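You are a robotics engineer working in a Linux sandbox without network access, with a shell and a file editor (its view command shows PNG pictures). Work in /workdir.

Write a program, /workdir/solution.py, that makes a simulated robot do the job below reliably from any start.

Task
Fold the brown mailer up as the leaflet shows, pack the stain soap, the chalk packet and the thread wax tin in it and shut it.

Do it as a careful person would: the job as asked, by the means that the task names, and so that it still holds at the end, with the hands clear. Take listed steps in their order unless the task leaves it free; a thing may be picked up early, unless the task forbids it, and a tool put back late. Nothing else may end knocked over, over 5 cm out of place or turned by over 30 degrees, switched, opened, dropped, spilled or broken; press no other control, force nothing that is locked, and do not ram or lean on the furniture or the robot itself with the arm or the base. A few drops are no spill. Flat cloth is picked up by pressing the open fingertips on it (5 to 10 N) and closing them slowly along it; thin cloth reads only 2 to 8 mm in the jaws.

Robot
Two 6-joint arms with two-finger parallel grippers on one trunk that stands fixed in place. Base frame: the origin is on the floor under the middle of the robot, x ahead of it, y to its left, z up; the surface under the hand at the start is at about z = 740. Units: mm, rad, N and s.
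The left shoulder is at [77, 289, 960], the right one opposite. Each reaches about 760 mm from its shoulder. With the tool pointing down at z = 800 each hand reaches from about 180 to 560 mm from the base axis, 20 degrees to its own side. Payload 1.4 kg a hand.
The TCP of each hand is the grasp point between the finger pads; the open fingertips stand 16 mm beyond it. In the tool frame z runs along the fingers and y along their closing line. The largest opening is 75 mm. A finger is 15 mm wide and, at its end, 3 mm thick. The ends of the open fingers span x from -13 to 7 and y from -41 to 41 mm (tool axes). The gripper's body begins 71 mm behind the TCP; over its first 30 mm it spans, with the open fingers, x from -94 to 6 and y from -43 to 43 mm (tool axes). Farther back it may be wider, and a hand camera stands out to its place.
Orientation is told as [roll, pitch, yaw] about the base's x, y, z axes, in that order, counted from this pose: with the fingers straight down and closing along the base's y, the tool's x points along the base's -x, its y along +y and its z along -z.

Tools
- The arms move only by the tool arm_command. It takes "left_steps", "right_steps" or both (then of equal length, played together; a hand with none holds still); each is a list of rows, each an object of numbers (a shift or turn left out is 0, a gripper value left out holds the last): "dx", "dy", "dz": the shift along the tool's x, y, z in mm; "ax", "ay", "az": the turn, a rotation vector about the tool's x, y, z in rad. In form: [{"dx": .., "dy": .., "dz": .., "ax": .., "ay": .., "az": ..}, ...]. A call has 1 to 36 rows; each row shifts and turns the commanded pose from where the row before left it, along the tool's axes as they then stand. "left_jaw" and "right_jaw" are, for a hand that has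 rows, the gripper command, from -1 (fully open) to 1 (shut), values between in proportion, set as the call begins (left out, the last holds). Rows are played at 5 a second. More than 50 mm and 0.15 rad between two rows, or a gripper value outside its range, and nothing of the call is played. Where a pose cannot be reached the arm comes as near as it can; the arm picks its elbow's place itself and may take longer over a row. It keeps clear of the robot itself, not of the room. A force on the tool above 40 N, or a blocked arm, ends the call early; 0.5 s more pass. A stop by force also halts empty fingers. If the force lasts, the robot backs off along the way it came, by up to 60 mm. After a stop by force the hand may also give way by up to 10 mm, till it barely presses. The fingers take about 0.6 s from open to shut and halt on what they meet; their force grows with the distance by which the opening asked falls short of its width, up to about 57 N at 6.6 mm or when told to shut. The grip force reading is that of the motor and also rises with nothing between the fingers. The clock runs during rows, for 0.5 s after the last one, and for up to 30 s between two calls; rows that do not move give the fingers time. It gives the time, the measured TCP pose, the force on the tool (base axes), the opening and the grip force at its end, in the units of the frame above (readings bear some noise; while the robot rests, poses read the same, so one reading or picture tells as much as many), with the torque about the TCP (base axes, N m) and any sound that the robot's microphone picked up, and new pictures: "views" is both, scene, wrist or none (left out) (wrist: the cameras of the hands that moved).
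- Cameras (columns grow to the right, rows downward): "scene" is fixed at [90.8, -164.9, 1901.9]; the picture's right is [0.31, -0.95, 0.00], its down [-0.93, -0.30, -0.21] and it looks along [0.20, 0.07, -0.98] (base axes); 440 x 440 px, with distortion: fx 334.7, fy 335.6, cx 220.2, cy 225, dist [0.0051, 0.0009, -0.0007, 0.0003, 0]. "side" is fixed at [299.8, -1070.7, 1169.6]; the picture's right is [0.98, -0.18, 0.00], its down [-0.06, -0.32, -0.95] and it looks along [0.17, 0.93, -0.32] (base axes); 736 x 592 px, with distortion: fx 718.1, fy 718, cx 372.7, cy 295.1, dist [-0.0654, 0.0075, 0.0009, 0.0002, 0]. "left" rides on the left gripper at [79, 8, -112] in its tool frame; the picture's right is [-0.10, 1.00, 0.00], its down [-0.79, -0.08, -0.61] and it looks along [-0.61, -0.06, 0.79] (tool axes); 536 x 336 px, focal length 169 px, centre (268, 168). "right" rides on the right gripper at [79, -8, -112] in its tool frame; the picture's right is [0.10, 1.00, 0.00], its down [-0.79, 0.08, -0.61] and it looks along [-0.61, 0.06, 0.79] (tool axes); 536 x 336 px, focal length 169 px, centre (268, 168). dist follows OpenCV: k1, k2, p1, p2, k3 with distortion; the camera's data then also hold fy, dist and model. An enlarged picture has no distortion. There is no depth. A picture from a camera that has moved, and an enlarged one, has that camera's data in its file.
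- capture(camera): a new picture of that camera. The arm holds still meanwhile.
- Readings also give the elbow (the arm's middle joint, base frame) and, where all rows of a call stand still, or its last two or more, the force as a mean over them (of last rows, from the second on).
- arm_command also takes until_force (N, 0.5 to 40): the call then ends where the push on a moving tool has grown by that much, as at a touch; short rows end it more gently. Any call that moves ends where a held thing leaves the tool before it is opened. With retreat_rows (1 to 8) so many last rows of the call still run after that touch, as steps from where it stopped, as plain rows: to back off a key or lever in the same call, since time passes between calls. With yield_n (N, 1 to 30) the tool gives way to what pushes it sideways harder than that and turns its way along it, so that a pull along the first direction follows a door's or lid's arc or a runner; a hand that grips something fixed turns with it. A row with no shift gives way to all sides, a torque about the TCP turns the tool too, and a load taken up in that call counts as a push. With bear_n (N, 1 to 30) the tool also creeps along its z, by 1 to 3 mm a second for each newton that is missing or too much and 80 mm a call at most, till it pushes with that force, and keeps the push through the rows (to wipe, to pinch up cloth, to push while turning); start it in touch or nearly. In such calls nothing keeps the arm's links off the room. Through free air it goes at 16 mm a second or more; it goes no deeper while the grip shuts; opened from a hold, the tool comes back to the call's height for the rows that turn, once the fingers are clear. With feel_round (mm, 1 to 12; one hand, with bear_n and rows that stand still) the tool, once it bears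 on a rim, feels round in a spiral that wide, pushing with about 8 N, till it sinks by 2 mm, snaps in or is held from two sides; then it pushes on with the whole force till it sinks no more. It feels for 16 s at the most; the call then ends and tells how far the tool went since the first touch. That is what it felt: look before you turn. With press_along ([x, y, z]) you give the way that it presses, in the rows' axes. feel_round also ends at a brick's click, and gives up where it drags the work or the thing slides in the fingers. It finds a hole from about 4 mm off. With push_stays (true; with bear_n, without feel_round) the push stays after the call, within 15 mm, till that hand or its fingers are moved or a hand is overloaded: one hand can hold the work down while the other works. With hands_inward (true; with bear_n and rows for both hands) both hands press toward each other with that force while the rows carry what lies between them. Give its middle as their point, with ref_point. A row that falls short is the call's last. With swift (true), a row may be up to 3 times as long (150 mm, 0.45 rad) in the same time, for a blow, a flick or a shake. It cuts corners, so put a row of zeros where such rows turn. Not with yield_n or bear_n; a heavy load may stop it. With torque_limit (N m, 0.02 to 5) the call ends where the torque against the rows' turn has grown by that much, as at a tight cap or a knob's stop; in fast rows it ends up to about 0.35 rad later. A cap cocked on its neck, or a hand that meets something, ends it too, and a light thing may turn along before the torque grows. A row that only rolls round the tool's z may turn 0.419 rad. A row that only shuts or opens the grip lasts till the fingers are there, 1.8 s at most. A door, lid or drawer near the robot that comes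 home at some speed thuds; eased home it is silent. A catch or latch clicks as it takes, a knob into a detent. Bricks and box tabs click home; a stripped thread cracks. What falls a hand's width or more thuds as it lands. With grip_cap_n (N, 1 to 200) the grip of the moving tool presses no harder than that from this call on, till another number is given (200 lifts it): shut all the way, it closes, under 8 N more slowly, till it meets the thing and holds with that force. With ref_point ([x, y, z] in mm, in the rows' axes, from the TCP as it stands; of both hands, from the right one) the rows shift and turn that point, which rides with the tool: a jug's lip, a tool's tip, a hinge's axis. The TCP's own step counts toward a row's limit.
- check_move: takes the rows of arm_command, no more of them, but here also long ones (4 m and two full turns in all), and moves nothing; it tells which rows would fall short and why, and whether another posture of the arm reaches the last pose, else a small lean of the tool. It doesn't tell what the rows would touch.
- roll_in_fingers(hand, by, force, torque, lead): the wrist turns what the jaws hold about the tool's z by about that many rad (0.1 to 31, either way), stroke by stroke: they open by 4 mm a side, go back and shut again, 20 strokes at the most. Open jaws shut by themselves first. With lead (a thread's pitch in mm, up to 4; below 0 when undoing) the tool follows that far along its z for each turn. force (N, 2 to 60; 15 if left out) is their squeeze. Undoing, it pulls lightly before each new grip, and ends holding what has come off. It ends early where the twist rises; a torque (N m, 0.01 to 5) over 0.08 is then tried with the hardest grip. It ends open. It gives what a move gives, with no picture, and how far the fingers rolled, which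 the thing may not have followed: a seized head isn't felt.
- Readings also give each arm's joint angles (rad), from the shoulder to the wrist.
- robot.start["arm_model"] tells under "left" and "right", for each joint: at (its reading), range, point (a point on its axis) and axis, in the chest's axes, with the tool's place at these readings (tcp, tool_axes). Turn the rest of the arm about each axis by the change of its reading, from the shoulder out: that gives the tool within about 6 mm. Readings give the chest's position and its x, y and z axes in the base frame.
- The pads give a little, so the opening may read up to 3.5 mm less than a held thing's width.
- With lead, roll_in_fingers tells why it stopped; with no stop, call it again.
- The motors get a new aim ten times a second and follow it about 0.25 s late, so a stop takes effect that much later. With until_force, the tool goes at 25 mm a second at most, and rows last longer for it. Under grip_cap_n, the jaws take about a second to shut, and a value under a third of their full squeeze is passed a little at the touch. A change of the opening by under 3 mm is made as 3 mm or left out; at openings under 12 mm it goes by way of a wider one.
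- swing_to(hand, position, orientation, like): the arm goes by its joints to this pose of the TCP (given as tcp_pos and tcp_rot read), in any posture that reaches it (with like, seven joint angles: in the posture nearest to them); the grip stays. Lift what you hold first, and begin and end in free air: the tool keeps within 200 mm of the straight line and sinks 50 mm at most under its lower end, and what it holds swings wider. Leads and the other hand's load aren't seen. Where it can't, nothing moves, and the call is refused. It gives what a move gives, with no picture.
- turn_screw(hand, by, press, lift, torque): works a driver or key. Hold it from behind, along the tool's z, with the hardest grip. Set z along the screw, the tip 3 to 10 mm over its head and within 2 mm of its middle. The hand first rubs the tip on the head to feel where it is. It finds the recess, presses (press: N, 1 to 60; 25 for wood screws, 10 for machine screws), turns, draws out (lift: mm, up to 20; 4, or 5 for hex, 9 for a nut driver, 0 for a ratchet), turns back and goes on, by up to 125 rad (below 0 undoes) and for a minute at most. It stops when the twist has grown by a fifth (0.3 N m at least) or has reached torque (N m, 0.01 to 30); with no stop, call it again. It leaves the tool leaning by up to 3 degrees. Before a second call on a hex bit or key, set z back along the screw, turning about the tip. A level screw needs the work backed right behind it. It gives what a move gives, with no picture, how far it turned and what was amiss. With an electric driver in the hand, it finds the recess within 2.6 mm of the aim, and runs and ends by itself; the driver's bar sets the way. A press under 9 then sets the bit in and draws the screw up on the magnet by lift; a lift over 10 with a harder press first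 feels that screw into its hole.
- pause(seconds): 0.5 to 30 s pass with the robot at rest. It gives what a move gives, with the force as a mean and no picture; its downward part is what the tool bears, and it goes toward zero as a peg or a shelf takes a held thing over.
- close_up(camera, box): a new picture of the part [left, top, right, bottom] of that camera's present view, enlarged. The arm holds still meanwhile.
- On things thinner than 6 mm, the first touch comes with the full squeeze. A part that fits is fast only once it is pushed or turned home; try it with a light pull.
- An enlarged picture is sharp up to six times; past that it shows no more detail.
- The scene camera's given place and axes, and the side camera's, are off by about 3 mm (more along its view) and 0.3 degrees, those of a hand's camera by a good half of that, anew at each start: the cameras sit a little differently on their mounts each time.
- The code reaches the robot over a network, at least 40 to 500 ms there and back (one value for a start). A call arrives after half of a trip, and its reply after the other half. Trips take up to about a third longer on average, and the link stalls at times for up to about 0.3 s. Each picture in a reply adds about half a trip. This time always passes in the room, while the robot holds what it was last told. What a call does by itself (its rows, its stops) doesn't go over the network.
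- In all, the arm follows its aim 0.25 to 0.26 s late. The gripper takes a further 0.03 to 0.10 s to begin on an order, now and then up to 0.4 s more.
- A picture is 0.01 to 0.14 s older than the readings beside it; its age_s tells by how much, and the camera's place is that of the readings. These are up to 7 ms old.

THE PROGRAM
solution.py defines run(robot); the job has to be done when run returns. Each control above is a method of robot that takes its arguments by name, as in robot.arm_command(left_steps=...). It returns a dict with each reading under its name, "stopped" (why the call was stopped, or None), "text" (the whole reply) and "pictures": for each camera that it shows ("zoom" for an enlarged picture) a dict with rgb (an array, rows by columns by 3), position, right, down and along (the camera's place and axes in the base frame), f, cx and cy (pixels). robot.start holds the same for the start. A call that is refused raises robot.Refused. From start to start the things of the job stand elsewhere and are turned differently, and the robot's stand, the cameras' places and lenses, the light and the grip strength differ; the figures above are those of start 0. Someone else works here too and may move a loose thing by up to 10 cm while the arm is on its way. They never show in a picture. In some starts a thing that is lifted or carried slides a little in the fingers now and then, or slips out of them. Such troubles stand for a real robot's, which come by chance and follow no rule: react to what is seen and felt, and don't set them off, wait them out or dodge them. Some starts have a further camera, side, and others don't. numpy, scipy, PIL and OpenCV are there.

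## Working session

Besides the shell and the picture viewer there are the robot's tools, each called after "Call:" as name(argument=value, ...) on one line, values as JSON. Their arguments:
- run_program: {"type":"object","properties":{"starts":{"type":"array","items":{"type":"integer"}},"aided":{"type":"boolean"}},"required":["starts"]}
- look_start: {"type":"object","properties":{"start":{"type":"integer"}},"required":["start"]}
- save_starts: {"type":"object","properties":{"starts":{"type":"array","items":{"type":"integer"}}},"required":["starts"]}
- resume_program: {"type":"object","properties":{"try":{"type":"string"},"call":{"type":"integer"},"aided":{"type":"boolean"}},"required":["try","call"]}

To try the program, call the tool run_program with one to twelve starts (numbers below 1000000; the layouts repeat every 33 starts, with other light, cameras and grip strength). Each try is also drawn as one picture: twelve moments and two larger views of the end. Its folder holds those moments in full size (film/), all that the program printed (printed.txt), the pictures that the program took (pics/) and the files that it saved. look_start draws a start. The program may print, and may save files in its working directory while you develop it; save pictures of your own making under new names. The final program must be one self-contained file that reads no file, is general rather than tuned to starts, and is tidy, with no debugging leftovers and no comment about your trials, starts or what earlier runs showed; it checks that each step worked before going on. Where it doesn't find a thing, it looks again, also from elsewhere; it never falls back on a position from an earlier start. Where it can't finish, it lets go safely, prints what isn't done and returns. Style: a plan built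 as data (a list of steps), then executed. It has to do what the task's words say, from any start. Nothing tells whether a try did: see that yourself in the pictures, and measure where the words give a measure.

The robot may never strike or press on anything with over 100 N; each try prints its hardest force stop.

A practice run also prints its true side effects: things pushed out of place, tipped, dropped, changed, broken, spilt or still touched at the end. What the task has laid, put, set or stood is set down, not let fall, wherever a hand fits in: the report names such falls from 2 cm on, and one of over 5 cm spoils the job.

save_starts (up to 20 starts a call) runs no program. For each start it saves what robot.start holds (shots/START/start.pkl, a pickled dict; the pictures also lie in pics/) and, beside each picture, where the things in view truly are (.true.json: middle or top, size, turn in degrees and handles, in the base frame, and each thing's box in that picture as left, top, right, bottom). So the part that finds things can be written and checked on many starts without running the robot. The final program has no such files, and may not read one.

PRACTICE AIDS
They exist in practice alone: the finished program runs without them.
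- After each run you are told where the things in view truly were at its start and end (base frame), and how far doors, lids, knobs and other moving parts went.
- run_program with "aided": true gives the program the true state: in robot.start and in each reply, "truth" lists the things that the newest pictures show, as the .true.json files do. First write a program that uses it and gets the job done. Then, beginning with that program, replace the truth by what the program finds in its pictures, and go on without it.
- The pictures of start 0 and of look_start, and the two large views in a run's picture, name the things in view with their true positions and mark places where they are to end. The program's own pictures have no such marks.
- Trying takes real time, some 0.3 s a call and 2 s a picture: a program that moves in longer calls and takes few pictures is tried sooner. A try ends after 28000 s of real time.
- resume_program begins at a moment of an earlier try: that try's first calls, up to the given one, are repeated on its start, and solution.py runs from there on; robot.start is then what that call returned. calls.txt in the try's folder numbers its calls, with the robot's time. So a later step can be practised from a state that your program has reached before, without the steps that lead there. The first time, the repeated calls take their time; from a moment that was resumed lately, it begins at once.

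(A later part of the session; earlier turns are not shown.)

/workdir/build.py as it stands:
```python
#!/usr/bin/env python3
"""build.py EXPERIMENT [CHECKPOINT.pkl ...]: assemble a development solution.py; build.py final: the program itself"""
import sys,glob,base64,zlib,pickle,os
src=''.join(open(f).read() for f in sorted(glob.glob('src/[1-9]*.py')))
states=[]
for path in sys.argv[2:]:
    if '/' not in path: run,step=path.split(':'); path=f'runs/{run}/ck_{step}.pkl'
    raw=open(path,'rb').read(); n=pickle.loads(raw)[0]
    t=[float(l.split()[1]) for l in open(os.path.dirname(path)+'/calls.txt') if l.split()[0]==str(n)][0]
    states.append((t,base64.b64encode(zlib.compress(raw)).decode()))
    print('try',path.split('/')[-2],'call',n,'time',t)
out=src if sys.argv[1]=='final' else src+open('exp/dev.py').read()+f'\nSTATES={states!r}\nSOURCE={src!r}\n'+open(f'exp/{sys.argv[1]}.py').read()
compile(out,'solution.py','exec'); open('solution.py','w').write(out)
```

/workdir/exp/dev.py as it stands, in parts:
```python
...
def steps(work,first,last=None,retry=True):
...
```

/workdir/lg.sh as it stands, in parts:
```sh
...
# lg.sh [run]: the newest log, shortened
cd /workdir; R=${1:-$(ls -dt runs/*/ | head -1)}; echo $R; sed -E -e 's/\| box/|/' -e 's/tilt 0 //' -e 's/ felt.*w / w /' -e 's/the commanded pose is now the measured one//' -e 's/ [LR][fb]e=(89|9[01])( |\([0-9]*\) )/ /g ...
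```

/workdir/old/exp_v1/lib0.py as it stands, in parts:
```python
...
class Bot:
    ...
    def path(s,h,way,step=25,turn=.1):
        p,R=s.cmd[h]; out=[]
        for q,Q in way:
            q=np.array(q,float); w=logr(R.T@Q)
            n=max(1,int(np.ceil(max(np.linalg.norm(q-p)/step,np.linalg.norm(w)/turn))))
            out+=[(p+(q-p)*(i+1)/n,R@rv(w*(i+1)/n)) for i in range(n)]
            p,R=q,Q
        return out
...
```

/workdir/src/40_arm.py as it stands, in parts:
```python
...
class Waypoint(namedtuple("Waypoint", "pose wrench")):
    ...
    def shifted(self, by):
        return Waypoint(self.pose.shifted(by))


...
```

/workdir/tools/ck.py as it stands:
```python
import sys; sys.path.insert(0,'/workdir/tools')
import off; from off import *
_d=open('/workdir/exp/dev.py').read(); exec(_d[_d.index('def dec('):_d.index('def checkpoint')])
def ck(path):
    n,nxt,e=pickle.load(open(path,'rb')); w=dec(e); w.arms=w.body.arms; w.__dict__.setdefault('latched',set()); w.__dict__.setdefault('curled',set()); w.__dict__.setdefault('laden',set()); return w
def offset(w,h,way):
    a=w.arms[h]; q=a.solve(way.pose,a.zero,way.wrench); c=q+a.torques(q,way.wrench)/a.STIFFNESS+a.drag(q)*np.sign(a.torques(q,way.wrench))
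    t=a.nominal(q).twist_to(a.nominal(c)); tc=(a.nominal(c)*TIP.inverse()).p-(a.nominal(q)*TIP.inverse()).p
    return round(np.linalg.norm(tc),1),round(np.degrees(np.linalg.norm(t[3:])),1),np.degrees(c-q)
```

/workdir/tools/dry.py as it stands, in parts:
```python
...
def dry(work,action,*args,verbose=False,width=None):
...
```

```bash
cd /workdir; cat exp/all.py; cat > exp/all.py <<'E'
def experiment(work,nxt):
    global TRACE,HOLDS
    HOLDS=True
    TRACE=lambda f,l,n: 1 if f in ('curl_flap','roll_side','squeeze','catch','press','hold_side','fold_ear') else 0
    steps(work,nxt)
E
sed -i "s/-e '\/stopped in row/\${TIPS:--e '\/ tip \/d'} -e '\/stopped in row/" lg.sh; sed -i "s/\${TIPS:--e '\/ tip \/d'}/-e \"\${TIPS:-\/^ *[0-9]* [a-z_]*:[0-9]* [lr] tip \/d}\"/" lg.sh; cat lg.sh; python3 - <<'E'
import sys; sys.path.insert(0,'tools')
from dry import *
for lid,tuck in ((0,0),(36,45),(52,50),(75,90)):
    out=[]
    for s in (0,2,5,9,11,7,3):
        w=ck(f'runs/111_start{s}/ck_shut_lid_r.pkl'); w.shape.update(lid=lid,tuck=tuck)
        if lid==52: w.box=w.box.shifted(60*X)
        out.append(dry(w,shut_lid,'right'))
    print(lid,out)
print([dry(ck(f'runs/111_start{s}/ck_roll_side_r.pkl'),roll_side,'right') for s in (0,2)])
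E
python3 build.py all
```

```text
def experiment(work,nxt):
    steps(work,nxt)
#!/bin/bash
# lg.sh [run]: the newest log, shortened
cd /workdir; R=${1:-$(ls -dt runs/*/ | head -1)}; echo $R; sed -E -e 's/\| box/|/' -e 's/tilt 0 //' -e 's/ felt.*w / w /' -e 's/the commanded pose is now the measured one//' -e 's/ [LR][fb]e=(89|9[01])( |\([0-9]*\) )/ /g;s/ [LR][fb]e=(89|9[01]) / /g' -e 's/ [LR](outer|top|inner)=(8[6-9]|9[0-4])(\([0-9]*\))?//g' -e "${TIPS:-/^ *[0-9]* [a-z_]*:[0-9]* [lr] tip /d}" -e '/stopped in row [0-9]* \(.* hand\): the held thing left the tool; .\]/{/heard/!d}' ${NOITEM:+-e 's/ soap\(.*//'} $R/log.txt | cut -c1-${W:-190} | tail -${N:-100}
0 ['21(j3 l:353)', '23(j3 l:353)', '20(j3 l:353)', '22(j3 l:353)', '20(j3 l:353)', '18(j3 l:353)', '20(j3 l:353)']
36 ['21(j3 l:353)', '23(j3 l:353)', '20(j3 l:353)', '22(j3 l:353)', '20(j3 l:353)', '18(j3 l:353)', '20(j3 l:353)']
52 ['20(j3 l:353)', '22(j3 l:353)', '20(j3 l:353)', '21(j3 l:353)', '19(j3 l:353)', '17(j3 l:353)', '19(j3 l:353)']
75 ['21(j3 l:353)', '23(j3 l:353)', '20(j3 l:353)', '22(j3 l:353)', '20(j3 l:353)', '18(j3 l:353)', '20(j3 l:353)']
['13(j5 l:196)', '17(j5 l:196)']
```

Call:
run_program(starts=[13,9,0,5,12,14,15,16,17,18,19,10], aided=true)

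```text
start 13: the program ran to its end; ended at 1354 s after 709 calls; force stops 0; side effects: none; picture: runs/118_start13/film.png
truly, at the start (base frame, mm): brown mailer middle [575.0, 57.0, 741.0], turned 74.0 degrees; stain soap middle [492.0, 430.0, 749.0], turned -114.0 degrees; brown mailer inside top [571.0, 59.0, 743.0], turned 74.0 degrees; chalk packet middle [411.0, 336.0, 748.0], turned 73.0 degrees; thread wax tin middle [502.0, -341.0, 748.0], turned -134.0 degrees; brown mailer left lid wing middle [359.0, -3.0, 741.0], turned to 0.0 degrees (shut 90.0, open 0.0); brown mailer left back ear middle [448.0, -39.0, 741.0], turned to 0.0 degrees (shut 90.0, open 0.0); brown mailer tuck flap middle [305.0, 136.0, 741.0], turned to -0.0 degrees (shut 90.0, open 0.0); brown mailer right lid wing middle [424.0, 224.0, 741.0], turned to 0.0 degrees (shut 90.0, open 0.0); brown mailer left inner wall middle [515.0, -147.0, 741.0], turned to 0.0 degrees (shut 90.0, open 0.0); brown mailer left wall top middle [526.0, -111.0, 741.0], turned to 0.0 degrees (shut 90.0, open 0.0); brown mailer lid middle [392.0, 110.0, 741.0], turned to -0.0 degrees (shut 90.0, open 0.0); brown mailer left outer wall middle [536.0, -75.0, 741.0], turned to 0.0 degrees (shut 90.0, open 0.0); brown mailer back wall middle [482.0, 84.0, 741.0], turned to -0.0 degrees (shut 90.0, open 0.0); brown mailer right back ear middle [519.0, 206.0, 741.0], turned to 0.0 degrees (shut 90.0, open 0.0); brown mailer left front ear middle [630.0, -91.0, 741.0], turned to -0.0 degrees (shut 90.0, open 0.0)
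truly, at the end (base frame, mm): brown mailer middle [374.0, 4.0, 741.0], turned -86.0 degrees; stain soap middle [376.0, 62.0, 752.0], turned 180.0 degrees; brown mailer inside top [377.0, 4.0, 743.0], turned -86.0 degrees; chalk packet middle [349.0, 0.0, 751.0], turned 92.0 degrees; thread wax tin middle [408.0, -50.0, 751.0], turned -123.0 degrees; brown mailer left wall top middle [366.0, 104.0, 811.0], turned to 90.0 degrees (shut 90.0, open 0.0); brown mailer right wall top middle [381.0, -96.0, 811.0], turned to 87.2 degrees (shut 90.0, open 0.0); brown mailer left front ear middle [332.0, 101.0, 775.0], turned to 89.7 degrees (shut 90.0, open 0.0); brown mailer left outer wall middle [366.0, 107.0, 776.0], turned to 89.6 degrees (shut 90.0, open 0.0); brown mailer left lid wing middle [368.0, 95.0, 782.0], turned to 90.7 degrees (shut 90.0, open 0.0); brown mailer left inner wall middle [367.0, 100.0, 777.0], turned to 89.4 degrees (shut 90.0, open 0.0); brown mailer right front ear middle [346.0, -99.0, 775.0], turned to 89.5 degrees (shut 90.0, open 0.0); brown mailer right outer wall middle [381.0, -100.0, 776.0], turned to 89.6 degrees (shut 90.0, open 0.0); brown mailer left back ear middle [400.0, 106.0, 774.0], turned to 89.6 degrees (shut 90.0, open 0.0); brown mailer right lid wing middle [381.0, -88.0, 782.0], turned to 90.6 degrees (shut 90.0, open 0.0); brown mailer right inner wall middle [380.0, -92.0, 777.0], turned to 92.2 degrees (shut 90.0, open 0.0)
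truly, parts that move: brown mailer left lid wing turns from 90 (shut) to 0 (open) degrees: 0 at the start, 0 to 168.8 on the way, 90.7 at the end; brown mailer left back ear turns from 90 (shut) to 0 (open) degrees: 0 at the start, -27 to 161.8 on the way, 89.6 at the end; brown mailer tuck flap turns from 90 (shut) to 0 (open) degrees: -0 at the start, -1 to 117.1 on the way, 88.1 at the end; brown mailer right lid wing turns from 90 (shut) to 0 (open) degrees: 0 at the start, 0 to 169.1 on the way, 90.6 at the end; brown mailer left inner wall turns from 90 (shut) to 0 (open) degrees: 0 at the start, -0.1 to 110 on the way, 89.4 at the end; brown mailer left wall top turns from 90 (shut) to 0 (open) degrees: 0 at the start, -0.1 to 98.3 on the way, 90 at the end; brown mailer lid turns from 90 (shut) to 0 (open) degrees: -0 at the start, -11.4 to 91.5 on the way, 91.5 at the end; brown mailer left outer wall turns from 90 (shut) to 0 (open) degrees: 0 at the start, -8.6 to 90.5 on the way, 89.6 at the end
Trouble at 'fold the left ears in': the left front ear stands at 75 degrees.
Trouble at 'roll the right side wall in': the right hand has come to the end of its reach.
The right hand does not draw back freely: the right hand has come to the end of its reach.

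start 9: the program ran to its end; ended at 1255 s after 727 calls; force stops 0; side effects: none; picture: runs/118_start9/film.png
truly, at the start (base frame, mm): brown mailer middle [463.0, -65.0, 741.0], turned 36.0 degrees; stain soap middle [492.0, 253.0, 749.0], turned 1.0 degrees; brown mailer inside top [460.0, -62.0, 743.0], turned 36.0 degrees; chalk packet middle [386.0, 314.0, 748.0], turned -15.0 degrees; thread wax tin middle [598.0, -419.0, 748.0], turned 142.0 degrees; brown mailer left wall top middle [321.0, -169.0, 741.0], turned to 0.0 degrees (shut 90.0, open 0.0); brown mailer left inner wall middle [290.0, -190.0, 741.0], turned to 0.0 degrees (shut 90.0, open 0.0); brown mailer left outer wall middle [351.0, -146.0, 741.0], turned to 0.0 degrees (shut 90.0, open 0.0); brown mailer left back ear middle [304.0, -64.0, 741.0], turned to 0.0 degrees (shut 90.0, open 0.0); brown mailer left front ear middle [415.0, -217.0, 741.0], turned to -0.0 degrees (shut 90.0, open 0.0); brown mailer left lid wing middle [255.0, 20.0, 741.0], turned to 0.0 degrees (shut 90.0, open 0.0); brown mailer back wall middle [406.0, 13.0, 741.0], turned to -0.0 degrees (shut 90.0, open 0.0); brown mailer front wall middle [519.0, -143.0, 741.0], turned to 0.0 degrees (shut 90.0, open 0.0); brown mailer lid middle [351.0, 89.0, 741.0], turned to -0.0 degrees (shut 90.0, open 0.0); brown mailer tuck flap middle [297.0, 162.0, 741.0], turned to -0.0 degrees (shut 90.0, open 0.0); brown mailer right back ear middle [510.0, 86.0, 741.0], turned to 0.0 degrees (shut 90.0, open 0.0)
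truly, at the end (base frame, mm): brown mailer middle [387.0, 1.0, 741.0], turned -87.0 degrees; stain soap middle [387.0, 58.0, 752.0], turned 2.0 degrees; brown mailer inside top [391.0, 1.0, 743.0], turned -87.0 degrees; chalk packet middle [368.0, -1.0, 751.0], turned 3.0 degrees; thread wax tin middle [422.0, -52.0, 751.0], turned 150.0 degrees; brown mailer left wall top middle [383.0, 101.0, 810.0], turned to 90.4 degrees (shut 90.0, open 0.0); brown mailer right wall top middle [392.0, -99.0, 811.0], turned to 86.1 degrees (shut 90.0, open 0.0); brown mailer left front ear middle [348.0, 99.0, 775.0], turned to 89.6 degrees (shut 90.0, open 0.0); brown mailer right front ear middle [358.0, -101.0, 775.0], turned to 89.5 degrees (shut 90.0, open 0.0); brown mailer left outer wall middle [382.0, 104.0, 776.0], turned to 89.6 degrees (shut 90.0, open 0.0); brown mailer left lid wing middle [384.0, 93.0, 782.0], turned to 90.3 degrees (shut 90.0, open 0.0); brown mailer left inner wall middle [383.0, 97.0, 776.0], turned to 89.0 degrees (shut 90.0, open 0.0); brown mailer right outer wall middle [393.0, -103.0, 776.0], turned to 89.6 degrees (shut 90.0, open 0.0); brown mailer right lid wing middle [393.0, -91.0, 782.0], turned to 90.3 degrees (shut 90.0, open 0.0); brown mailer right inner wall middle [392.0, -95.0, 777.0], turned to 93.3 degrees (shut 90.0, open 0.0); brown mailer left back ear middle [416.0, 102.0, 774.0], turned to 89.6 degrees (shut 90.0, open 0.0)
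truly, parts that move: brown mailer left wall top turns from 90 (shut) to 0 (open) degrees: 0 at the start, 0 to 99.6 on the way, 90.4 at the end; brown mailer left inner wall turns from 90 (shut) to 0 (open) degrees: 0 at the start, -0.2 to 109.8 on the way, 89 at the end; brown mailer left outer wall turns from 90 (shut) to 0 (open) degrees: 0 at the start, -0.1 to 90.4 on the way, 89.6 at the end; brown mailer left back ear turns from 90 (shut) to 0 (open) degrees: 0 at the start, -20.5 to 156.4 on the way, 89.6 at the end; brown mailer left front ear turns from 90 (shut) to 0 (open) degrees: -0 at the start, -12.6 to 152.8 on the way, 89.6 at the end; brown mailer left lid wing turns from 90 (shut) to 0 (open) degrees: 0 at the start, 0 to 168.8 on the way, 90.3 at the end; brown mailer back wall turns from 90 (shut) to 0 (open) degrees: -0 at the start, -0.1 to 145 on the way, 90.7 at the end; brown mailer front wall turns from 90 (shut) to 0 (open) degrees: 0 at the start, -2.1 to 141 on the way, 89.5 at the end
Trouble at 'fold the left ears in': the left front ear stands at 72 degrees.
Trouble at 'pack the thread wax tin': the thread wax tin is not between the fingers.

start 0: the program ran to its end; ended at 1290 s after 758 calls; force stops 0; side effects: none; picture: runs/118_start0/film.png
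truly, at the start (base frame, mm): brown mailer middle [279.0, -58.0, 741.0], turned -91.0 degrees; stain soap middle [239.0, 310.0, 749.0], turned 39.0 degrees; brown mailer inside top [283.0, -59.0, 743.0], turned -91.0 degrees; chalk packet middle [567.0, 89.0, 748.0], turned -180.0 degrees; thread wax tin middle [414.0, -346.0, 748.0], turned 39.0 degrees; brown mailer right back ear middle [371.0, -188.0, 741.0], turned to 0.0 degrees (shut 90.0, open 0.0); brown mailer left wall top middle [284.0, 117.0, 741.0], turned to 0.0 degrees (shut 90.0, open 0.0); brown mailer left inner wall middle [285.0, 155.0, 741.0], turned to 0.0 degrees (shut 90.0, open 0.0); brown mailer left outer wall middle [283.0, 80.0, 741.0], turned to 0.0 degrees (shut 90.0, open 0.0); brown mailer right outer wall middle [276.0, -196.0, 741.0], turned to 0.0 degrees (shut 90.0, open 0.0); brown mailer left back ear middle [377.0, 67.0, 741.0], turned to 0.0 degrees (shut 90.0, open 0.0); brown mailer right wall top middle [275.0, -234.0, 741.0], turned to 0.0 degrees (shut 90.0, open 0.0); brown mailer right inner wall middle [274.0, -271.0, 741.0], turned to 0.0 degrees (shut 90.0, open 0.0); brown mailer right lid wing middle [467.0, -181.0, 741.0], turned to 0.0 degrees (shut 90.0, open 0.0); brown mailer back wall middle [375.0, -61.0, 741.0], turned to -0.0 degrees (shut 90.0, open 0.0); brown mailer left front ear middle [188.0, 71.0, 741.0], turned to -0.0 degrees (shut 90.0, open 0.0)
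truly, at the end (base frame, mm): brown mailer middle [377.0, -6.0, 741.0], turned -90.0 degrees; stain soap middle [379.0, 51.0, 752.0], turned -4.0 degrees; brown mailer inside top [381.0, -6.0, 743.0], turned -90.0 degrees; chalk packet middle [356.0, -6.0, 751.0], turned -180.0 degrees; thread wax tin middle [403.0, -61.0, 751.0], turned 45.0 degrees; brown mailer right wall top middle [376.0, -106.0, 811.0], turned to 89.1 degrees (shut 90.0, open 0.0); brown mailer left wall top middle [377.0, 94.0, 810.0], turned to 91.0 degrees (shut 90.0, open 0.0); brown mailer right front ear middle [342.0, -106.0, 775.0], turned to 89.5 degrees (shut 90.0, open 0.0); brown mailer right outer wall middle [376.0, -109.0, 776.0], turned to 89.6 degrees (shut 90.0, open 0.0); brown mailer right lid wing middle [377.0, -98.0, 782.0], turned to 90.2 degrees (shut 90.0, open 0.0); brown mailer right inner wall middle [376.0, -102.0, 777.0], turned to 90.3 degrees (shut 90.0, open 0.0); brown mailer left front ear middle [343.0, 94.0, 775.0], turned to 89.9 degrees (shut 90.0, open 0.0); brown mailer left outer wall middle [377.0, 98.0, 776.0], turned to 89.6 degrees (shut 90.0, open 0.0); brown mailer left lid wing middle [378.0, 86.0, 782.0], turned to 90.2 degrees (shut 90.0, open 0.0); brown mailer left inner wall middle [377.0, 90.0, 776.0], turned to 88.4 degrees (shut 90.0, open 0.0); brown mailer right back ear middle [410.0, -106.0, 774.0], turned to 89.6 degrees (shut 90.0, open 0.0)
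truly, parts that move: brown mailer right back ear turns from 90 (shut) to 0 (open) degrees: 0 at the start, -22.7 to 156.7 on the way, 89.6 at the end; brown mailer left wall top turns from 90 (shut) to 0 (open) degrees: 0 at the start, 0 to 98 on the way, 91 at the end; brown mailer left inner wall turns from 90 (shut) to 0 (open) degrees: 0 at the start, -0.1 to 109.8 on the way, 88.4 at the end; brown mailer left outer wall turns from 90 (shut) to 0 (open) degrees: 0 at the start, -0.1 to 90.5 on the way, 89.6 at the end; brown mailer right outer wall turns from 90 (shut) to 0 (open) degrees: 0 at the start, -0.1 to 90.4 on the way, 89.6 at the end; brown mailer left back ear turns from 90 (shut) to 0 (open) degrees: 0 at the start, -22.7 to 162.1 on the way, 90.1 at the end; brown mailer right wall top turns from 90 (shut) to 0 (open) degrees: 0 at the start, -0.5 to 91 on the way, 89.1 at the end; brown mailer right inner wall turns from 90 (shut) to 0 (open) degrees: 0 at the start, 0 to 115.9 on the way, 90.3 at the end
Trouble at 'fold the left ears in': the left front ear stands at 74 degrees.
Trouble at 'roll the left side wall in': the left hand has come to the end of its reach.

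start 5: the program ran to its end; ended at 1404 s after 764 calls; force stops 0; side effects: none; picture: runs/118_start5/film.png
truly, at the start (base frame, mm): brown mailer middle [363.0, 83.0, 741.0], turned -95.0 degrees; stain soap middle [247.0, 310.0, 749.0], turned 161.0 degrees; brown mailer inside top [367.0, 83.0, 743.0], turned -95.0 degrees; chalk packet middle [417.0, 389.0, 748.0], turned -141.0 degrees; thread wax tin middle [329.0, -319.0, 748.0], turned -90.0 degrees; brown mailer right front ear middle [257.0, -35.0, 741.0], turned to -0.0 degrees (shut 90.0, open 0.0); brown mailer right outer wall middle [350.0, -54.0, 741.0], turned to 0.0 degrees (shut 90.0, open 0.0); brown mailer right wall top middle [346.0, -92.0, 741.0], turned to 0.0 degrees (shut 90.0, open 0.0); brown mailer front wall middle [267.0, 92.0, 741.0], turned to 0.0 degrees (shut 90.0, open 0.0); brown mailer right inner wall middle [343.0, -129.0, 741.0], turned to 0.0 degrees (shut 90.0, open 0.0); brown mailer left front ear middle [280.0, 219.0, 741.0], turned to -0.0 degrees (shut 90.0, open 0.0); brown mailer left outer wall middle [375.0, 221.0, 741.0], turned to 0.0 degrees (shut 90.0, open 0.0); brown mailer right back ear middle [445.0, -53.0, 741.0], turned to 0.0 degrees (shut 90.0, open 0.0); brown mailer left wall top middle [379.0, 258.0, 741.0], turned to 0.0 degrees (shut 90.0, open 0.0); brown mailer left inner wall middle [382.0, 295.0, 741.0], turned to 0.0 degrees (shut 90.0, open 0.0); brown mailer back wall middle [458.0, 74.0, 741.0], turned to -0.0 degrees (shut 90.0, open 0.0)
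truly, at the end (base frame, mm): brown mailer middle [374.0, 5.0, 741.0], turned -89.0 degrees; stain soap middle [377.0, 62.0, 752.0], turned 178.0 degrees; brown mailer inside top [378.0, 5.0, 743.0], turned -89.0 degrees; chalk packet middle [350.0, 6.0, 751.0], turned 178.0 degrees; thread wax tin middle [403.0, -48.0, 751.0], turned -96.0 degrees; brown mailer left wall top middle [373.0, 105.0, 810.0], turned to 91.1 degrees (shut 90.0, open 0.0); brown mailer right wall top middle [376.0, -95.0, 810.0], turned to 92.7 degrees (shut 90.0, open 0.0); brown mailer left front ear middle [339.0, 105.0, 775.0], turned to 89.5 degrees (shut 90.0, open 0.0); brown mailer left outer wall middle [373.0, 109.0, 776.0], turned to 89.6 degrees (shut 90.0, open 0.0); brown mailer left lid wing middle [374.0, 97.0, 782.0], turned to 90.9 degrees (shut 90.0, open 0.0); brown mailer left inner wall middle [373.0, 102.0, 776.0], turned to 88.3 degrees (shut 90.0, open 0.0); brown mailer right front ear middle [342.0, -96.0, 775.0], turned to 89.5 degrees (shut 90.0, open 0.0); brown mailer right outer wall middle [376.0, -98.0, 776.0], turned to 89.6 degrees (shut 90.0, open 0.0); brown mailer right lid wing middle [377.0, -87.0, 782.0], turned to 90.2 degrees (shut 90.0, open 0.0); brown mailer left back ear middle [406.0, 106.0, 774.0], turned to 89.6 degrees (shut 90.0, open 0.0); brown mailer right inner wall middle [376.0, -91.0, 776.0], turned to 86.7 degrees (shut 90.0, open 0.0)
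truly, parts that move: brown mailer right front ear turns from 90 (shut) to 0 (open) degrees: -0 at the start, -11.2 to 151.5 on the way, 89.5 at the end; brown mailer right outer wall turns from 90 (shut) to 0 (open) degrees: 0 at the start, -0.1 to 90.4 on the way, 89.6 at the end; brown mailer right wall top turns from 90 (shut) to 0 (open) degrees: 0 at the start, -0.4 to 94.9 on the way, 92.7 at the end; brown mailer front wall turns from 90 (shut) to 0 (open) degrees: 0 at the start, -1.9 to 140.4 on the way, 89.4 at the end; brown mailer right inner wall turns from 90 (shut) to 0 (open) degrees: 0 at the start, -0.4 to 117.6 on the way, 86.7 at the end; brown mailer left front ear turns from 90 (shut) to 0 (open) degrees: -0 at the start, -11.2 to 151.3 on the way, 89.5 at the end; brown mailer left outer wall turns from 90 (shut) to 0 (open) degrees: 0 at the start, -0.1 to 90.4 on the way, 89.6 at the end; brown mailer right back ear turns from 90 (shut) to 0 (open) degrees: 0 at the start, -21.6 to 148.9 on the way, 89.6 at the end
Trouble at 'clear the table round the blank': the thread wax tin is not between the fingers.
Trouble at 'clear the table round the blank': the thread wax tin is not between the fingers.
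Trouble at 'fold the left ears in': the left front ear stands at 72 degrees.

start 12: the program ran to its end; ended at 1386 s after 766 calls; force stops 1, the hardest at 40 N; side effects: none; picture: runs/118_start12/film.png
truly, at the start (base frame, mm): brown mailer middle [311.0, -117.0, 741.0], turned -88.0 degrees; stain soap middle [429.0, 141.0, 749.0], turned 67.0 degrees; brown mailer inside top [315.0, -116.0, 743.0], turned -88.0 degrees; chalk packet middle [594.0, 304.0, 748.0], turned -32.0 degrees; thread wax tin middle [523.0, -338.0, 748.0], turned -7.0 degrees; brown mailer left inner wall middle [302.0, 96.0, 741.0], turned to 0.0 degrees (shut 90.0, open 0.0); brown mailer left wall top middle [304.0, 59.0, 741.0], turned to 0.0 degrees (shut 90.0, open 0.0); brown mailer left outer wall middle [306.0, 21.0, 741.0], turned to 0.0 degrees (shut 90.0, open 0.0); brown mailer left back ear middle [401.0, 15.0, 741.0], turned to 0.0 degrees (shut 90.0, open 0.0); brown mailer left front ear middle [211.0, 7.0, 741.0], turned to -0.0 degrees (shut 90.0, open 0.0); brown mailer left lid wing middle [497.0, 9.0, 741.0], turned to 0.0 degrees (shut 90.0, open 0.0); brown mailer front wall middle [216.0, -121.0, 741.0], turned to 0.0 degrees (shut 90.0, open 0.0); brown mailer right outer wall middle [317.0, -255.0, 741.0], turned to 0.0 degrees (shut 90.0, open 0.0); brown mailer right front ear middle [222.0, -248.0, 741.0], turned to -0.0 degrees (shut 90.0, open 0.0); brown mailer back wall middle [407.0, -113.0, 741.0], turned to -0.0 degrees (shut 90.0, open 0.0); brown mailer right wall top middle [319.0, -292.0, 741.0], turned to 0.0 degrees (shut 90.0, open 0.0)
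truly, at the end (base frame, mm): brown mailer middle [372.0, 4.0, 741.0], turned -84.0 degrees; stain soap middle [371.0, 61.0, 752.0], turned -177.0 degrees; brown mailer inside top [376.0, 4.0, 743.0], turned -84.0 degrees; chalk packet middle [354.0, 2.0, 751.0], turned 5.0 degrees; thread wax tin middle [403.0, -47.0, 751.0], turned 9.0 degrees; brown mailer left wall top middle [361.0, 103.0, 810.0], turned to 91.0 degrees (shut 90.0, open 0.0); brown mailer right wall top middle [383.0, -96.0, 811.0], turned to 89.0 degrees (shut 90.0, open 0.0); brown mailer left front ear middle [327.0, 99.0, 775.0], turned to 89.7 degrees (shut 90.0, open 0.0); brown mailer left outer wall middle [361.0, 107.0, 776.0], turned to 89.6 degrees (shut 90.0, open 0.0); brown mailer left lid wing middle [363.0, 95.0, 782.0], turned to 90.1 degrees (shut 90.0, open 0.0); brown mailer left inner wall middle [361.0, 100.0, 776.0], turned to 88.4 degrees (shut 90.0, open 0.0); brown mailer right front ear middle [349.0, -99.0, 775.0], turned to 89.5 degrees (shut 90.0, open 0.0); brown mailer left back ear middle [394.0, 107.0, 774.0], turned to 89.7 degrees (shut 90.0, open 0.0); brown mailer right outer wall middle [384.0, -99.0, 776.0], turned to 89.6 degrees (shut 90.0, open 0.0); brown mailer right lid wing middle [384.0, -87.0, 782.0], turned to 90.2 degrees (shut 90.0, open 0.0); brown mailer right inner wall middle [383.0, -92.0, 777.0], turned to 90.4 degrees (shut 90.0, open 0.0)
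truly, parts that move: brown mailer left inner wall turns from 90 (shut) to 0 (open) degrees: 0 at the start, -0.3 to 110.6 on the way, 88.4 at the end; brown mailer left wall top turns from 90 (shut) to 0 (open) degrees: 0 at the start, -0.1 to 98.6 on the way, 91 at the end; brown mailer left outer wall turns from 90 (shut) to 0 (open) degrees: 0 at the start, -0.1 to 90.4 on the way, 89.6 at the end; brown mailer left back ear turns from 90 (shut) to 0 (open) degrees: 0 at the start, -22 to 157 on the way, 89.7 at the end; brown mailer left front ear turns from 90 (shut) to 0 (open) degrees: -0 at the start, -19.6 to 154.1 on the way, 89.7 at the end; brown mailer left lid wing turns from 90 (shut) to 0 (open) degrees: 0 at the start, -0.1 to 167.7 on the way, 90.1 at the end; brown mailer front wall turns from 90 (shut) to 0 (open) degrees: 0 at the start, -1.3 to 143.5 on the way, 89.4 at the end; brown mailer right outer wall turns from 90 (shut) to 0 (open) degrees: 0 at the start, -0.1 to 90.5 on the way, 89.6 at the end
Trouble at 'crease the back wall': an arm was stopped in row 12 (right hand): the force on the tool passed its limit at 40 N (the readings are from after the stop).
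Trouble at 'fold the right ears in': the right front ear stands at 74 degrees.
Trouble at 'fold the left ears in': the left front ear stands at 74 degrees.
Trouble at 'roll the left side wall in': the left hand has come to the end of its reach.
The left hand does not draw back freely: the left hand has come to the end of its reach.
Trouble at 'pack the thread wax tin': the thread wax tin is not between the fingers.

start 14: the program ran to its end; ended at 1377 s after 670 calls; force stops 0; side effects: none; picture: runs/118_start14/film.png
truly, at the start (base frame, mm): brown mailer middle [464.0, -52.0, 741.0], turned 4.0 degrees; stain soap middle [251.0, 278.0, 749.0], turned -108.0 degrees; brown mailer inside top [464.0, -48.0, 743.0], turned 4.0 degrees; chalk packet middle [346.0, 364.0, 748.0], turned -63.0 degrees; thread wax tin middle [315.0, -324.0, 748.0], turned 17.0 degrees; brown mailer left lid wing middle [334.0, 131.0, 741.0], turned to 0.0 degrees (shut 90.0, open 0.0); brown mailer left front ear middle [343.0, -154.0, 741.0], turned to -0.0 degrees (shut 90.0, open 0.0); brown mailer left back ear middle [331.0, 35.0, 741.0], turned to 0.0 degrees (shut 90.0, open 0.0); brown mailer left wall top middle [288.0, -63.0, 741.0], turned to 0.0 degrees (shut 90.0, open 0.0); brown mailer left outer wall middle [326.0, -60.0, 741.0], turned to 0.0 degrees (shut 90.0, open 0.0); brown mailer left inner wall middle [251.0, -65.0, 741.0], turned to 0.0 degrees (shut 90.0, open 0.0); brown mailer lid middle [452.0, 138.0, 741.0], turned to -0.0 degrees (shut 90.0, open 0.0); brown mailer tuck flap middle [446.0, 229.0, 741.0], turned to -0.0 degrees (shut 90.0, open 0.0); brown mailer back wall middle [458.0, 44.0, 741.0], turned to -0.0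 degrees (shut 90.0, open 0.0); brown mailer front wall middle [470.0, -147.0, 741.0], turned to 0.0 degrees (shut 90.0, open 0.0); brown mailer right lid wing middle [570.0, 146.0, 741.0], turned to 0.0 degrees (shut 90.0, open 0.0)
truly, at the end (base frame, mm): brown mailer middle [376.0, -2.0, 741.0], turned -90.0 degrees; stain soap middle [385.0, 56.0, 752.0], turned 176.0 degrees; brown mailer inside top [380.0, -2.0, 743.0], turned -90.0 degrees; chalk packet middle [356.0, -3.0, 751.0], turned -89.0 degrees; thread wax tin middle [404.0, -55.0, 751.0], turned 80.0 degrees; brown mailer right wall top middle [376.0, -102.0, 811.0], turned to 88.0 degrees (shut 90.0, open 0.0); brown mailer left wall top middle [376.0, 98.0, 811.0], turned to 89.8 degrees (shut 90.0, open 0.0); brown mailer right front ear middle [342.0, -102.0, 775.0], turned to 89.5 degrees (shut 90.0, open 0.0); brown mailer left front ear middle [342.0, 98.0, 775.0], turned to 89.5 degrees (shut 90.0, open 0.0); brown mailer right outer wall middle [376.0, -106.0, 776.0], turned to 89.6 degrees (shut 90.0, open 0.0); brown mailer right lid wing middle [377.0, -93.0, 782.0], turned to 91.2 degrees (shut 90.0, open 0.0); brown mailer left outer wall middle [376.0, 102.0, 776.0], turned to 89.6 degrees (shut 90.0, open 0.0); brown mailer left lid wing middle [377.0, 90.0, 782.0], turned to 91.1 degrees (shut 90.0, open 0.0); brown mailer right inner wall middle [376.0, -98.0, 777.0], turned to 91.4 degrees (shut 90.0, open 0.0); brown mailer left inner wall middle [376.0, 94.0, 777.0], turned to 89.6 degrees (shut 90.0, open 0.0); brown mailer right back ear middle [409.0, -102.0, 774.0], turned to 89.6 degrees (shut 90.0, open 0.0)
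truly, parts that move: brown mailer left lid wing turns from 90 (shut) to 0 (open) degrees: 0 at the start, 0 to 168.9 on the way, 91.1 at the end; brown mailer left front ear turns from 90 (shut) to 0 (open) degrees: -0 at the start, -13.6 to 151.9 on the way, 89.5 at the end; brown mailer left back ear turns from 90 (shut) to 0 (open) degrees: 0 at the start, -18.3 to 163.4 on the way, 89.6 at the end; brown mailer left wall top turns from 90 (shut) to 0 (open) degrees: 0 at the start, -0.1 to 99.3 on the way, 89.8 at the end; brown mailer left outer wall turns from 90 (shut) to 0 (open) degrees: 0 at the start, -0.1 to 90.4 on the way, 89.6 at the end; brown mailer left inner wall turns from 90 (shut) to 0 (open) degrees: 0 at the start, -0.1 to 108.7 on the way, 89.6 at the end; brown mailer lid turns from 90 (shut) to 0 (open) degrees: -0 at the start, -11.6 to 91.4 on the way, 91.4 at the end; brown mailer tuck flap turns from 90 (shut) to 0 (open) degrees: -0 at the start, -0 to 121.2 on the way, 88.2 at the end

start 15: the program ran to its end; ended at 1332 s after 714 calls; force stops 0; side effects: none; picture: runs/118_start15/film.png
truly, at the start (base frame, mm): brown mailer middle [542.0, -129.0, 741.0], turned 70.0 degrees; stain soap middle [411.0, 228.0, 749.0], turned -74.0 degrees; brown mailer inside top [538.0, -128.0, 743.0], turned 70.0 degrees; chalk packet middle [438.0, 368.0, 748.0], turned 98.0 degrees; thread wax tin middle [419.0, -490.0, 748.0], turned 159.0 degrees; brown mailer left lid wing middle [322.0, -175.0, 741.0], turned to 0.0 degrees (shut 90.0, open 0.0); brown mailer left back ear middle [409.0, -217.0, 741.0], turned to 0.0 degrees (shut 90.0, open 0.0); brown mailer right lid wing middle [403.0, 47.0, 741.0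], turned to 0.0 degrees (shut 90.0, open 0.0); brown mailer lid middle [363.0, -64.0, 741.0], turned to -0.0 degrees (shut 90.0, open 0.0); brown mailer back wall middle [451.0, -96.0, 741.0], turned to -0.0 degrees (shut 90.0, open 0.0); brown mailer tuck flap middle [277.0, -33.0, 741.0], turned to -0.0 degrees (shut 90.0, open 0.0); brown mailer left outer wall middle [494.0, -259.0, 741.0], turned to 0.0 degrees (shut 90.0, open 0.0); brown mailer left wall top middle [481.0, -295.0, 741.0], turned to 0.0 degrees (shut 90.0, open 0.0); brown mailer left inner wall middle [469.0, -330.0, 741.0], turned to 0.0 degrees (shut 90.0, open 0.0); brown mailer right back ear middle [496.0, 23.0, 741.0], turned to 0.0 degrees (shut 90.0, open 0.0); brown mailer left front ear middle [587.0, -282.0, 741.0], turned to -0.0 degrees (shut 90.0, open 0.0)
truly, at the end (base frame, mm): brown mailer middle [384.0, 6.0, 741.0], turned -91.0 degrees; stain soap middle [391.0, 64.0, 752.0], turned -6.0 degrees; brown mailer inside top [388.0, 6.0, 743.0], turned -91.0 degrees; chalk packet middle [363.0, 5.0, 751.0], turned 87.0 degrees; thread wax tin middle [414.0, -52.0, 751.0], turned -174.0 degrees; brown mailer left wall top middle [385.0, 107.0, 811.0], turned to 90.2 degrees (shut 90.0, open 0.0); brown mailer right wall top middle [383.0, -94.0, 811.0], turned to 88.9 degrees (shut 90.0, open 0.0); brown mailer left front ear middle [351.0, 107.0, 775.0], turned to 89.7 degrees (shut 90.0, open 0.0); brown mailer left outer wall middle [385.0, 110.0, 776.0], turned to 89.6 degrees (shut 90.0, open 0.0); brown mailer left lid wing middle [386.0, 98.0, 782.0], turned to 90.6 degrees (shut 90.0, open 0.0); brown mailer left inner wall middle [385.0, 103.0, 776.0], turned to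 89.2 degrees (shut 90.0, open 0.0); brown mailer right front ear middle [349.0, -93.0, 775.0], turned to 89.5 degrees (shut 90.0, open 0.0); brown mailer left back ear middle [419.0, 106.0, 774.0], turned to 89.7 degrees (shut 90.0, open 0.0); brown mailer right outer wall middle [383.0, -97.0, 776.0], turned to 89.6 degrees (shut 90.0, open 0.0); brown mailer right lid wing middle [384.0, -85.0, 782.0], turned to 90.6 degrees (shut 90.0, open 0.0); brown mailer right inner wall middle [383.0, -90.0, 777.0], turned to 90.5 degrees (shut 90.0, open 0.0)
truly, parts that move: brown mailer left lid wing turns from 90 (shut) to 0 (open) degrees: 0 at the start, 0 to 168.6 on the way, 90.6 at the end; brown mailer left back ear turns from 90 (shut) to 0 (open) degrees: 0 at the start, -19.3 to 158.1 on the way, 89.7 at the end; brown mailer right lid wing turns from 90 (shut) to 0 (open) degrees: 0 at the start, 0 to 168.8 on the way, 90.6 at the end; brown mailer lid turns from 90 (shut) to 0 (open) degrees: -0 at the start, -11 to 91.4 on the way, 91.4 at the end; brown mailer back wall turns from 90 (shut) to 0 (open) degrees: -0 at the start, -0 to 144.6 on the way, 90.8 at the end; brown mailer tuck flap turns from 90 (shut) to 0 (open) degrees: -0 at the start, -0.2 to 118 on the way, 88.2 at the end; brown mailer left outer wall turns from 90 (shut) to 0 (open) degrees: 0 at the start, -0.1 to 90.4 on the way, 89.6 at the end; brown mailer left wall top turns from 90 (shut) to 0 (open) degrees: 0 at the start, 0 to 98.5 on the way, 90.2 at the end
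Trouble at 'clear the table round the blank': the stain soap is not between the fingers.
Trouble at 'fold the left ears in': the left front ear stands at 75 degrees.

start 16: the program ran to its end; ended at 1291 s after 690 calls; force stops 2, the hardest at 40 N; side effects: none; picture: runs/118_start16/film.png
truly, at the start (base frame, mm): brown mailer middle [400.0, 20.0, 741.0], turned -94.0 degrees; stain soap middle [265.0, 259.0, 749.0], turned 139.0 degrees; brown mailer inside top [404.0, 19.0, 743.0], turned -94.0 degrees; chalk packet middle [455.0, 340.0, 748.0], turned -10.0 degrees; thread wax tin middle [433.0, -374.0, 748.0], turned -42.0 degrees; brown mailer right front ear middle [296.0, -100.0, 741.0], turned to -0.0 degrees (shut 90.0, open 0.0); brown mailer left front ear middle [315.0, 154.0, 741.0], turned to -0.0 degrees (shut 90.0, open 0.0); brown mailer left wall top middle [413.0, 195.0, 741.0], turned to 0.0 degrees (shut 90.0, open 0.0); brown mailer left outer wall middle [410.0, 157.0, 741.0], turned to 0.0 degrees (shut 90.0, open 0.0); brown mailer right outer wall middle [389.0, -118.0, 741.0], turned to 0.0 degrees (shut 90.0, open 0.0); brown mailer left inner wall middle [416.0, 232.0, 741.0], turned to 0.0 degrees (shut 90.0, open 0.0); brown mailer right wall top middle [387.0, -156.0, 741.0], turned to 0.0 degrees (shut 90.0, open 0.0); brown mailer right inner wall middle [384.0, -193.0, 741.0], turned to 0.0 degrees (shut 90.0, open 0.0); brown mailer front wall middle [304.0, 27.0, 741.0], turned to 0.0 degrees (shut 90.0, open 0.0); brown mailer left back ear middle [504.0, 140.0, 741.0], turned to 0.0 degrees (shut 90.0, open 0.0); brown mailer right back ear middle [485.0, -115.0, 741.0], turned to 0.0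 degrees (shut 90.0, open 0.0)
truly, at the end (base frame, mm): brown mailer middle [382.0, -11.0, 741.0], turned -90.0 degrees; stain soap middle [384.0, 44.0, 752.0], turned 179.0 degrees; brown mailer inside top [386.0, -11.0, 743.0], turned -90.0 degrees; chalk packet middle [364.0, -13.0, 751.0], turned 0.0 degrees; thread wax tin middle [414.0, -66.0, 751.0], turned -31.0 degrees; brown mailer right wall top middle [382.0, -111.0, 811.0], turned to 87.8 degrees (shut 90.0, open 0.0); brown mailer left wall top middle [381.0, 90.0, 811.0], turned to 90.4 degrees (shut 90.0, open 0.0); brown mailer right front ear middle [348.0, -111.0, 775.0], turned to 89.5 degrees (shut 90.0, open 0.0); brown mailer right outer wall middle [382.0, -114.0, 776.0], turned to 89.6 degrees (shut 90.0, open 0.0); brown mailer right lid wing middle [384.0, -102.0, 782.0], turned to 91.5 degrees (shut 90.0, open 0.0); brown mailer left front ear middle [347.0, 89.0, 775.0], turned to 89.5 degrees (shut 90.0, open 0.0); brown mailer right inner wall middle [382.0, -107.0, 777.0], turned to 91.6 degrees (shut 90.0, open 0.0); brown mailer left outer wall middle [381.0, 93.0, 776.0], turned to 89.6 degrees (shut 90.0, open 0.0); brown mailer left lid wing middle [382.0, 81.0, 782.0], turned to 90.3 degrees (shut 90.0, open 0.0); brown mailer left inner wall middle [381.0, 86.0, 776.0], turned to 89.0 degrees (shut 90.0, open 0.0); brown mailer right back ear middle [416.0, -110.0, 774.0], turned to 89.6 degrees (shut 90.0, open 0.0)
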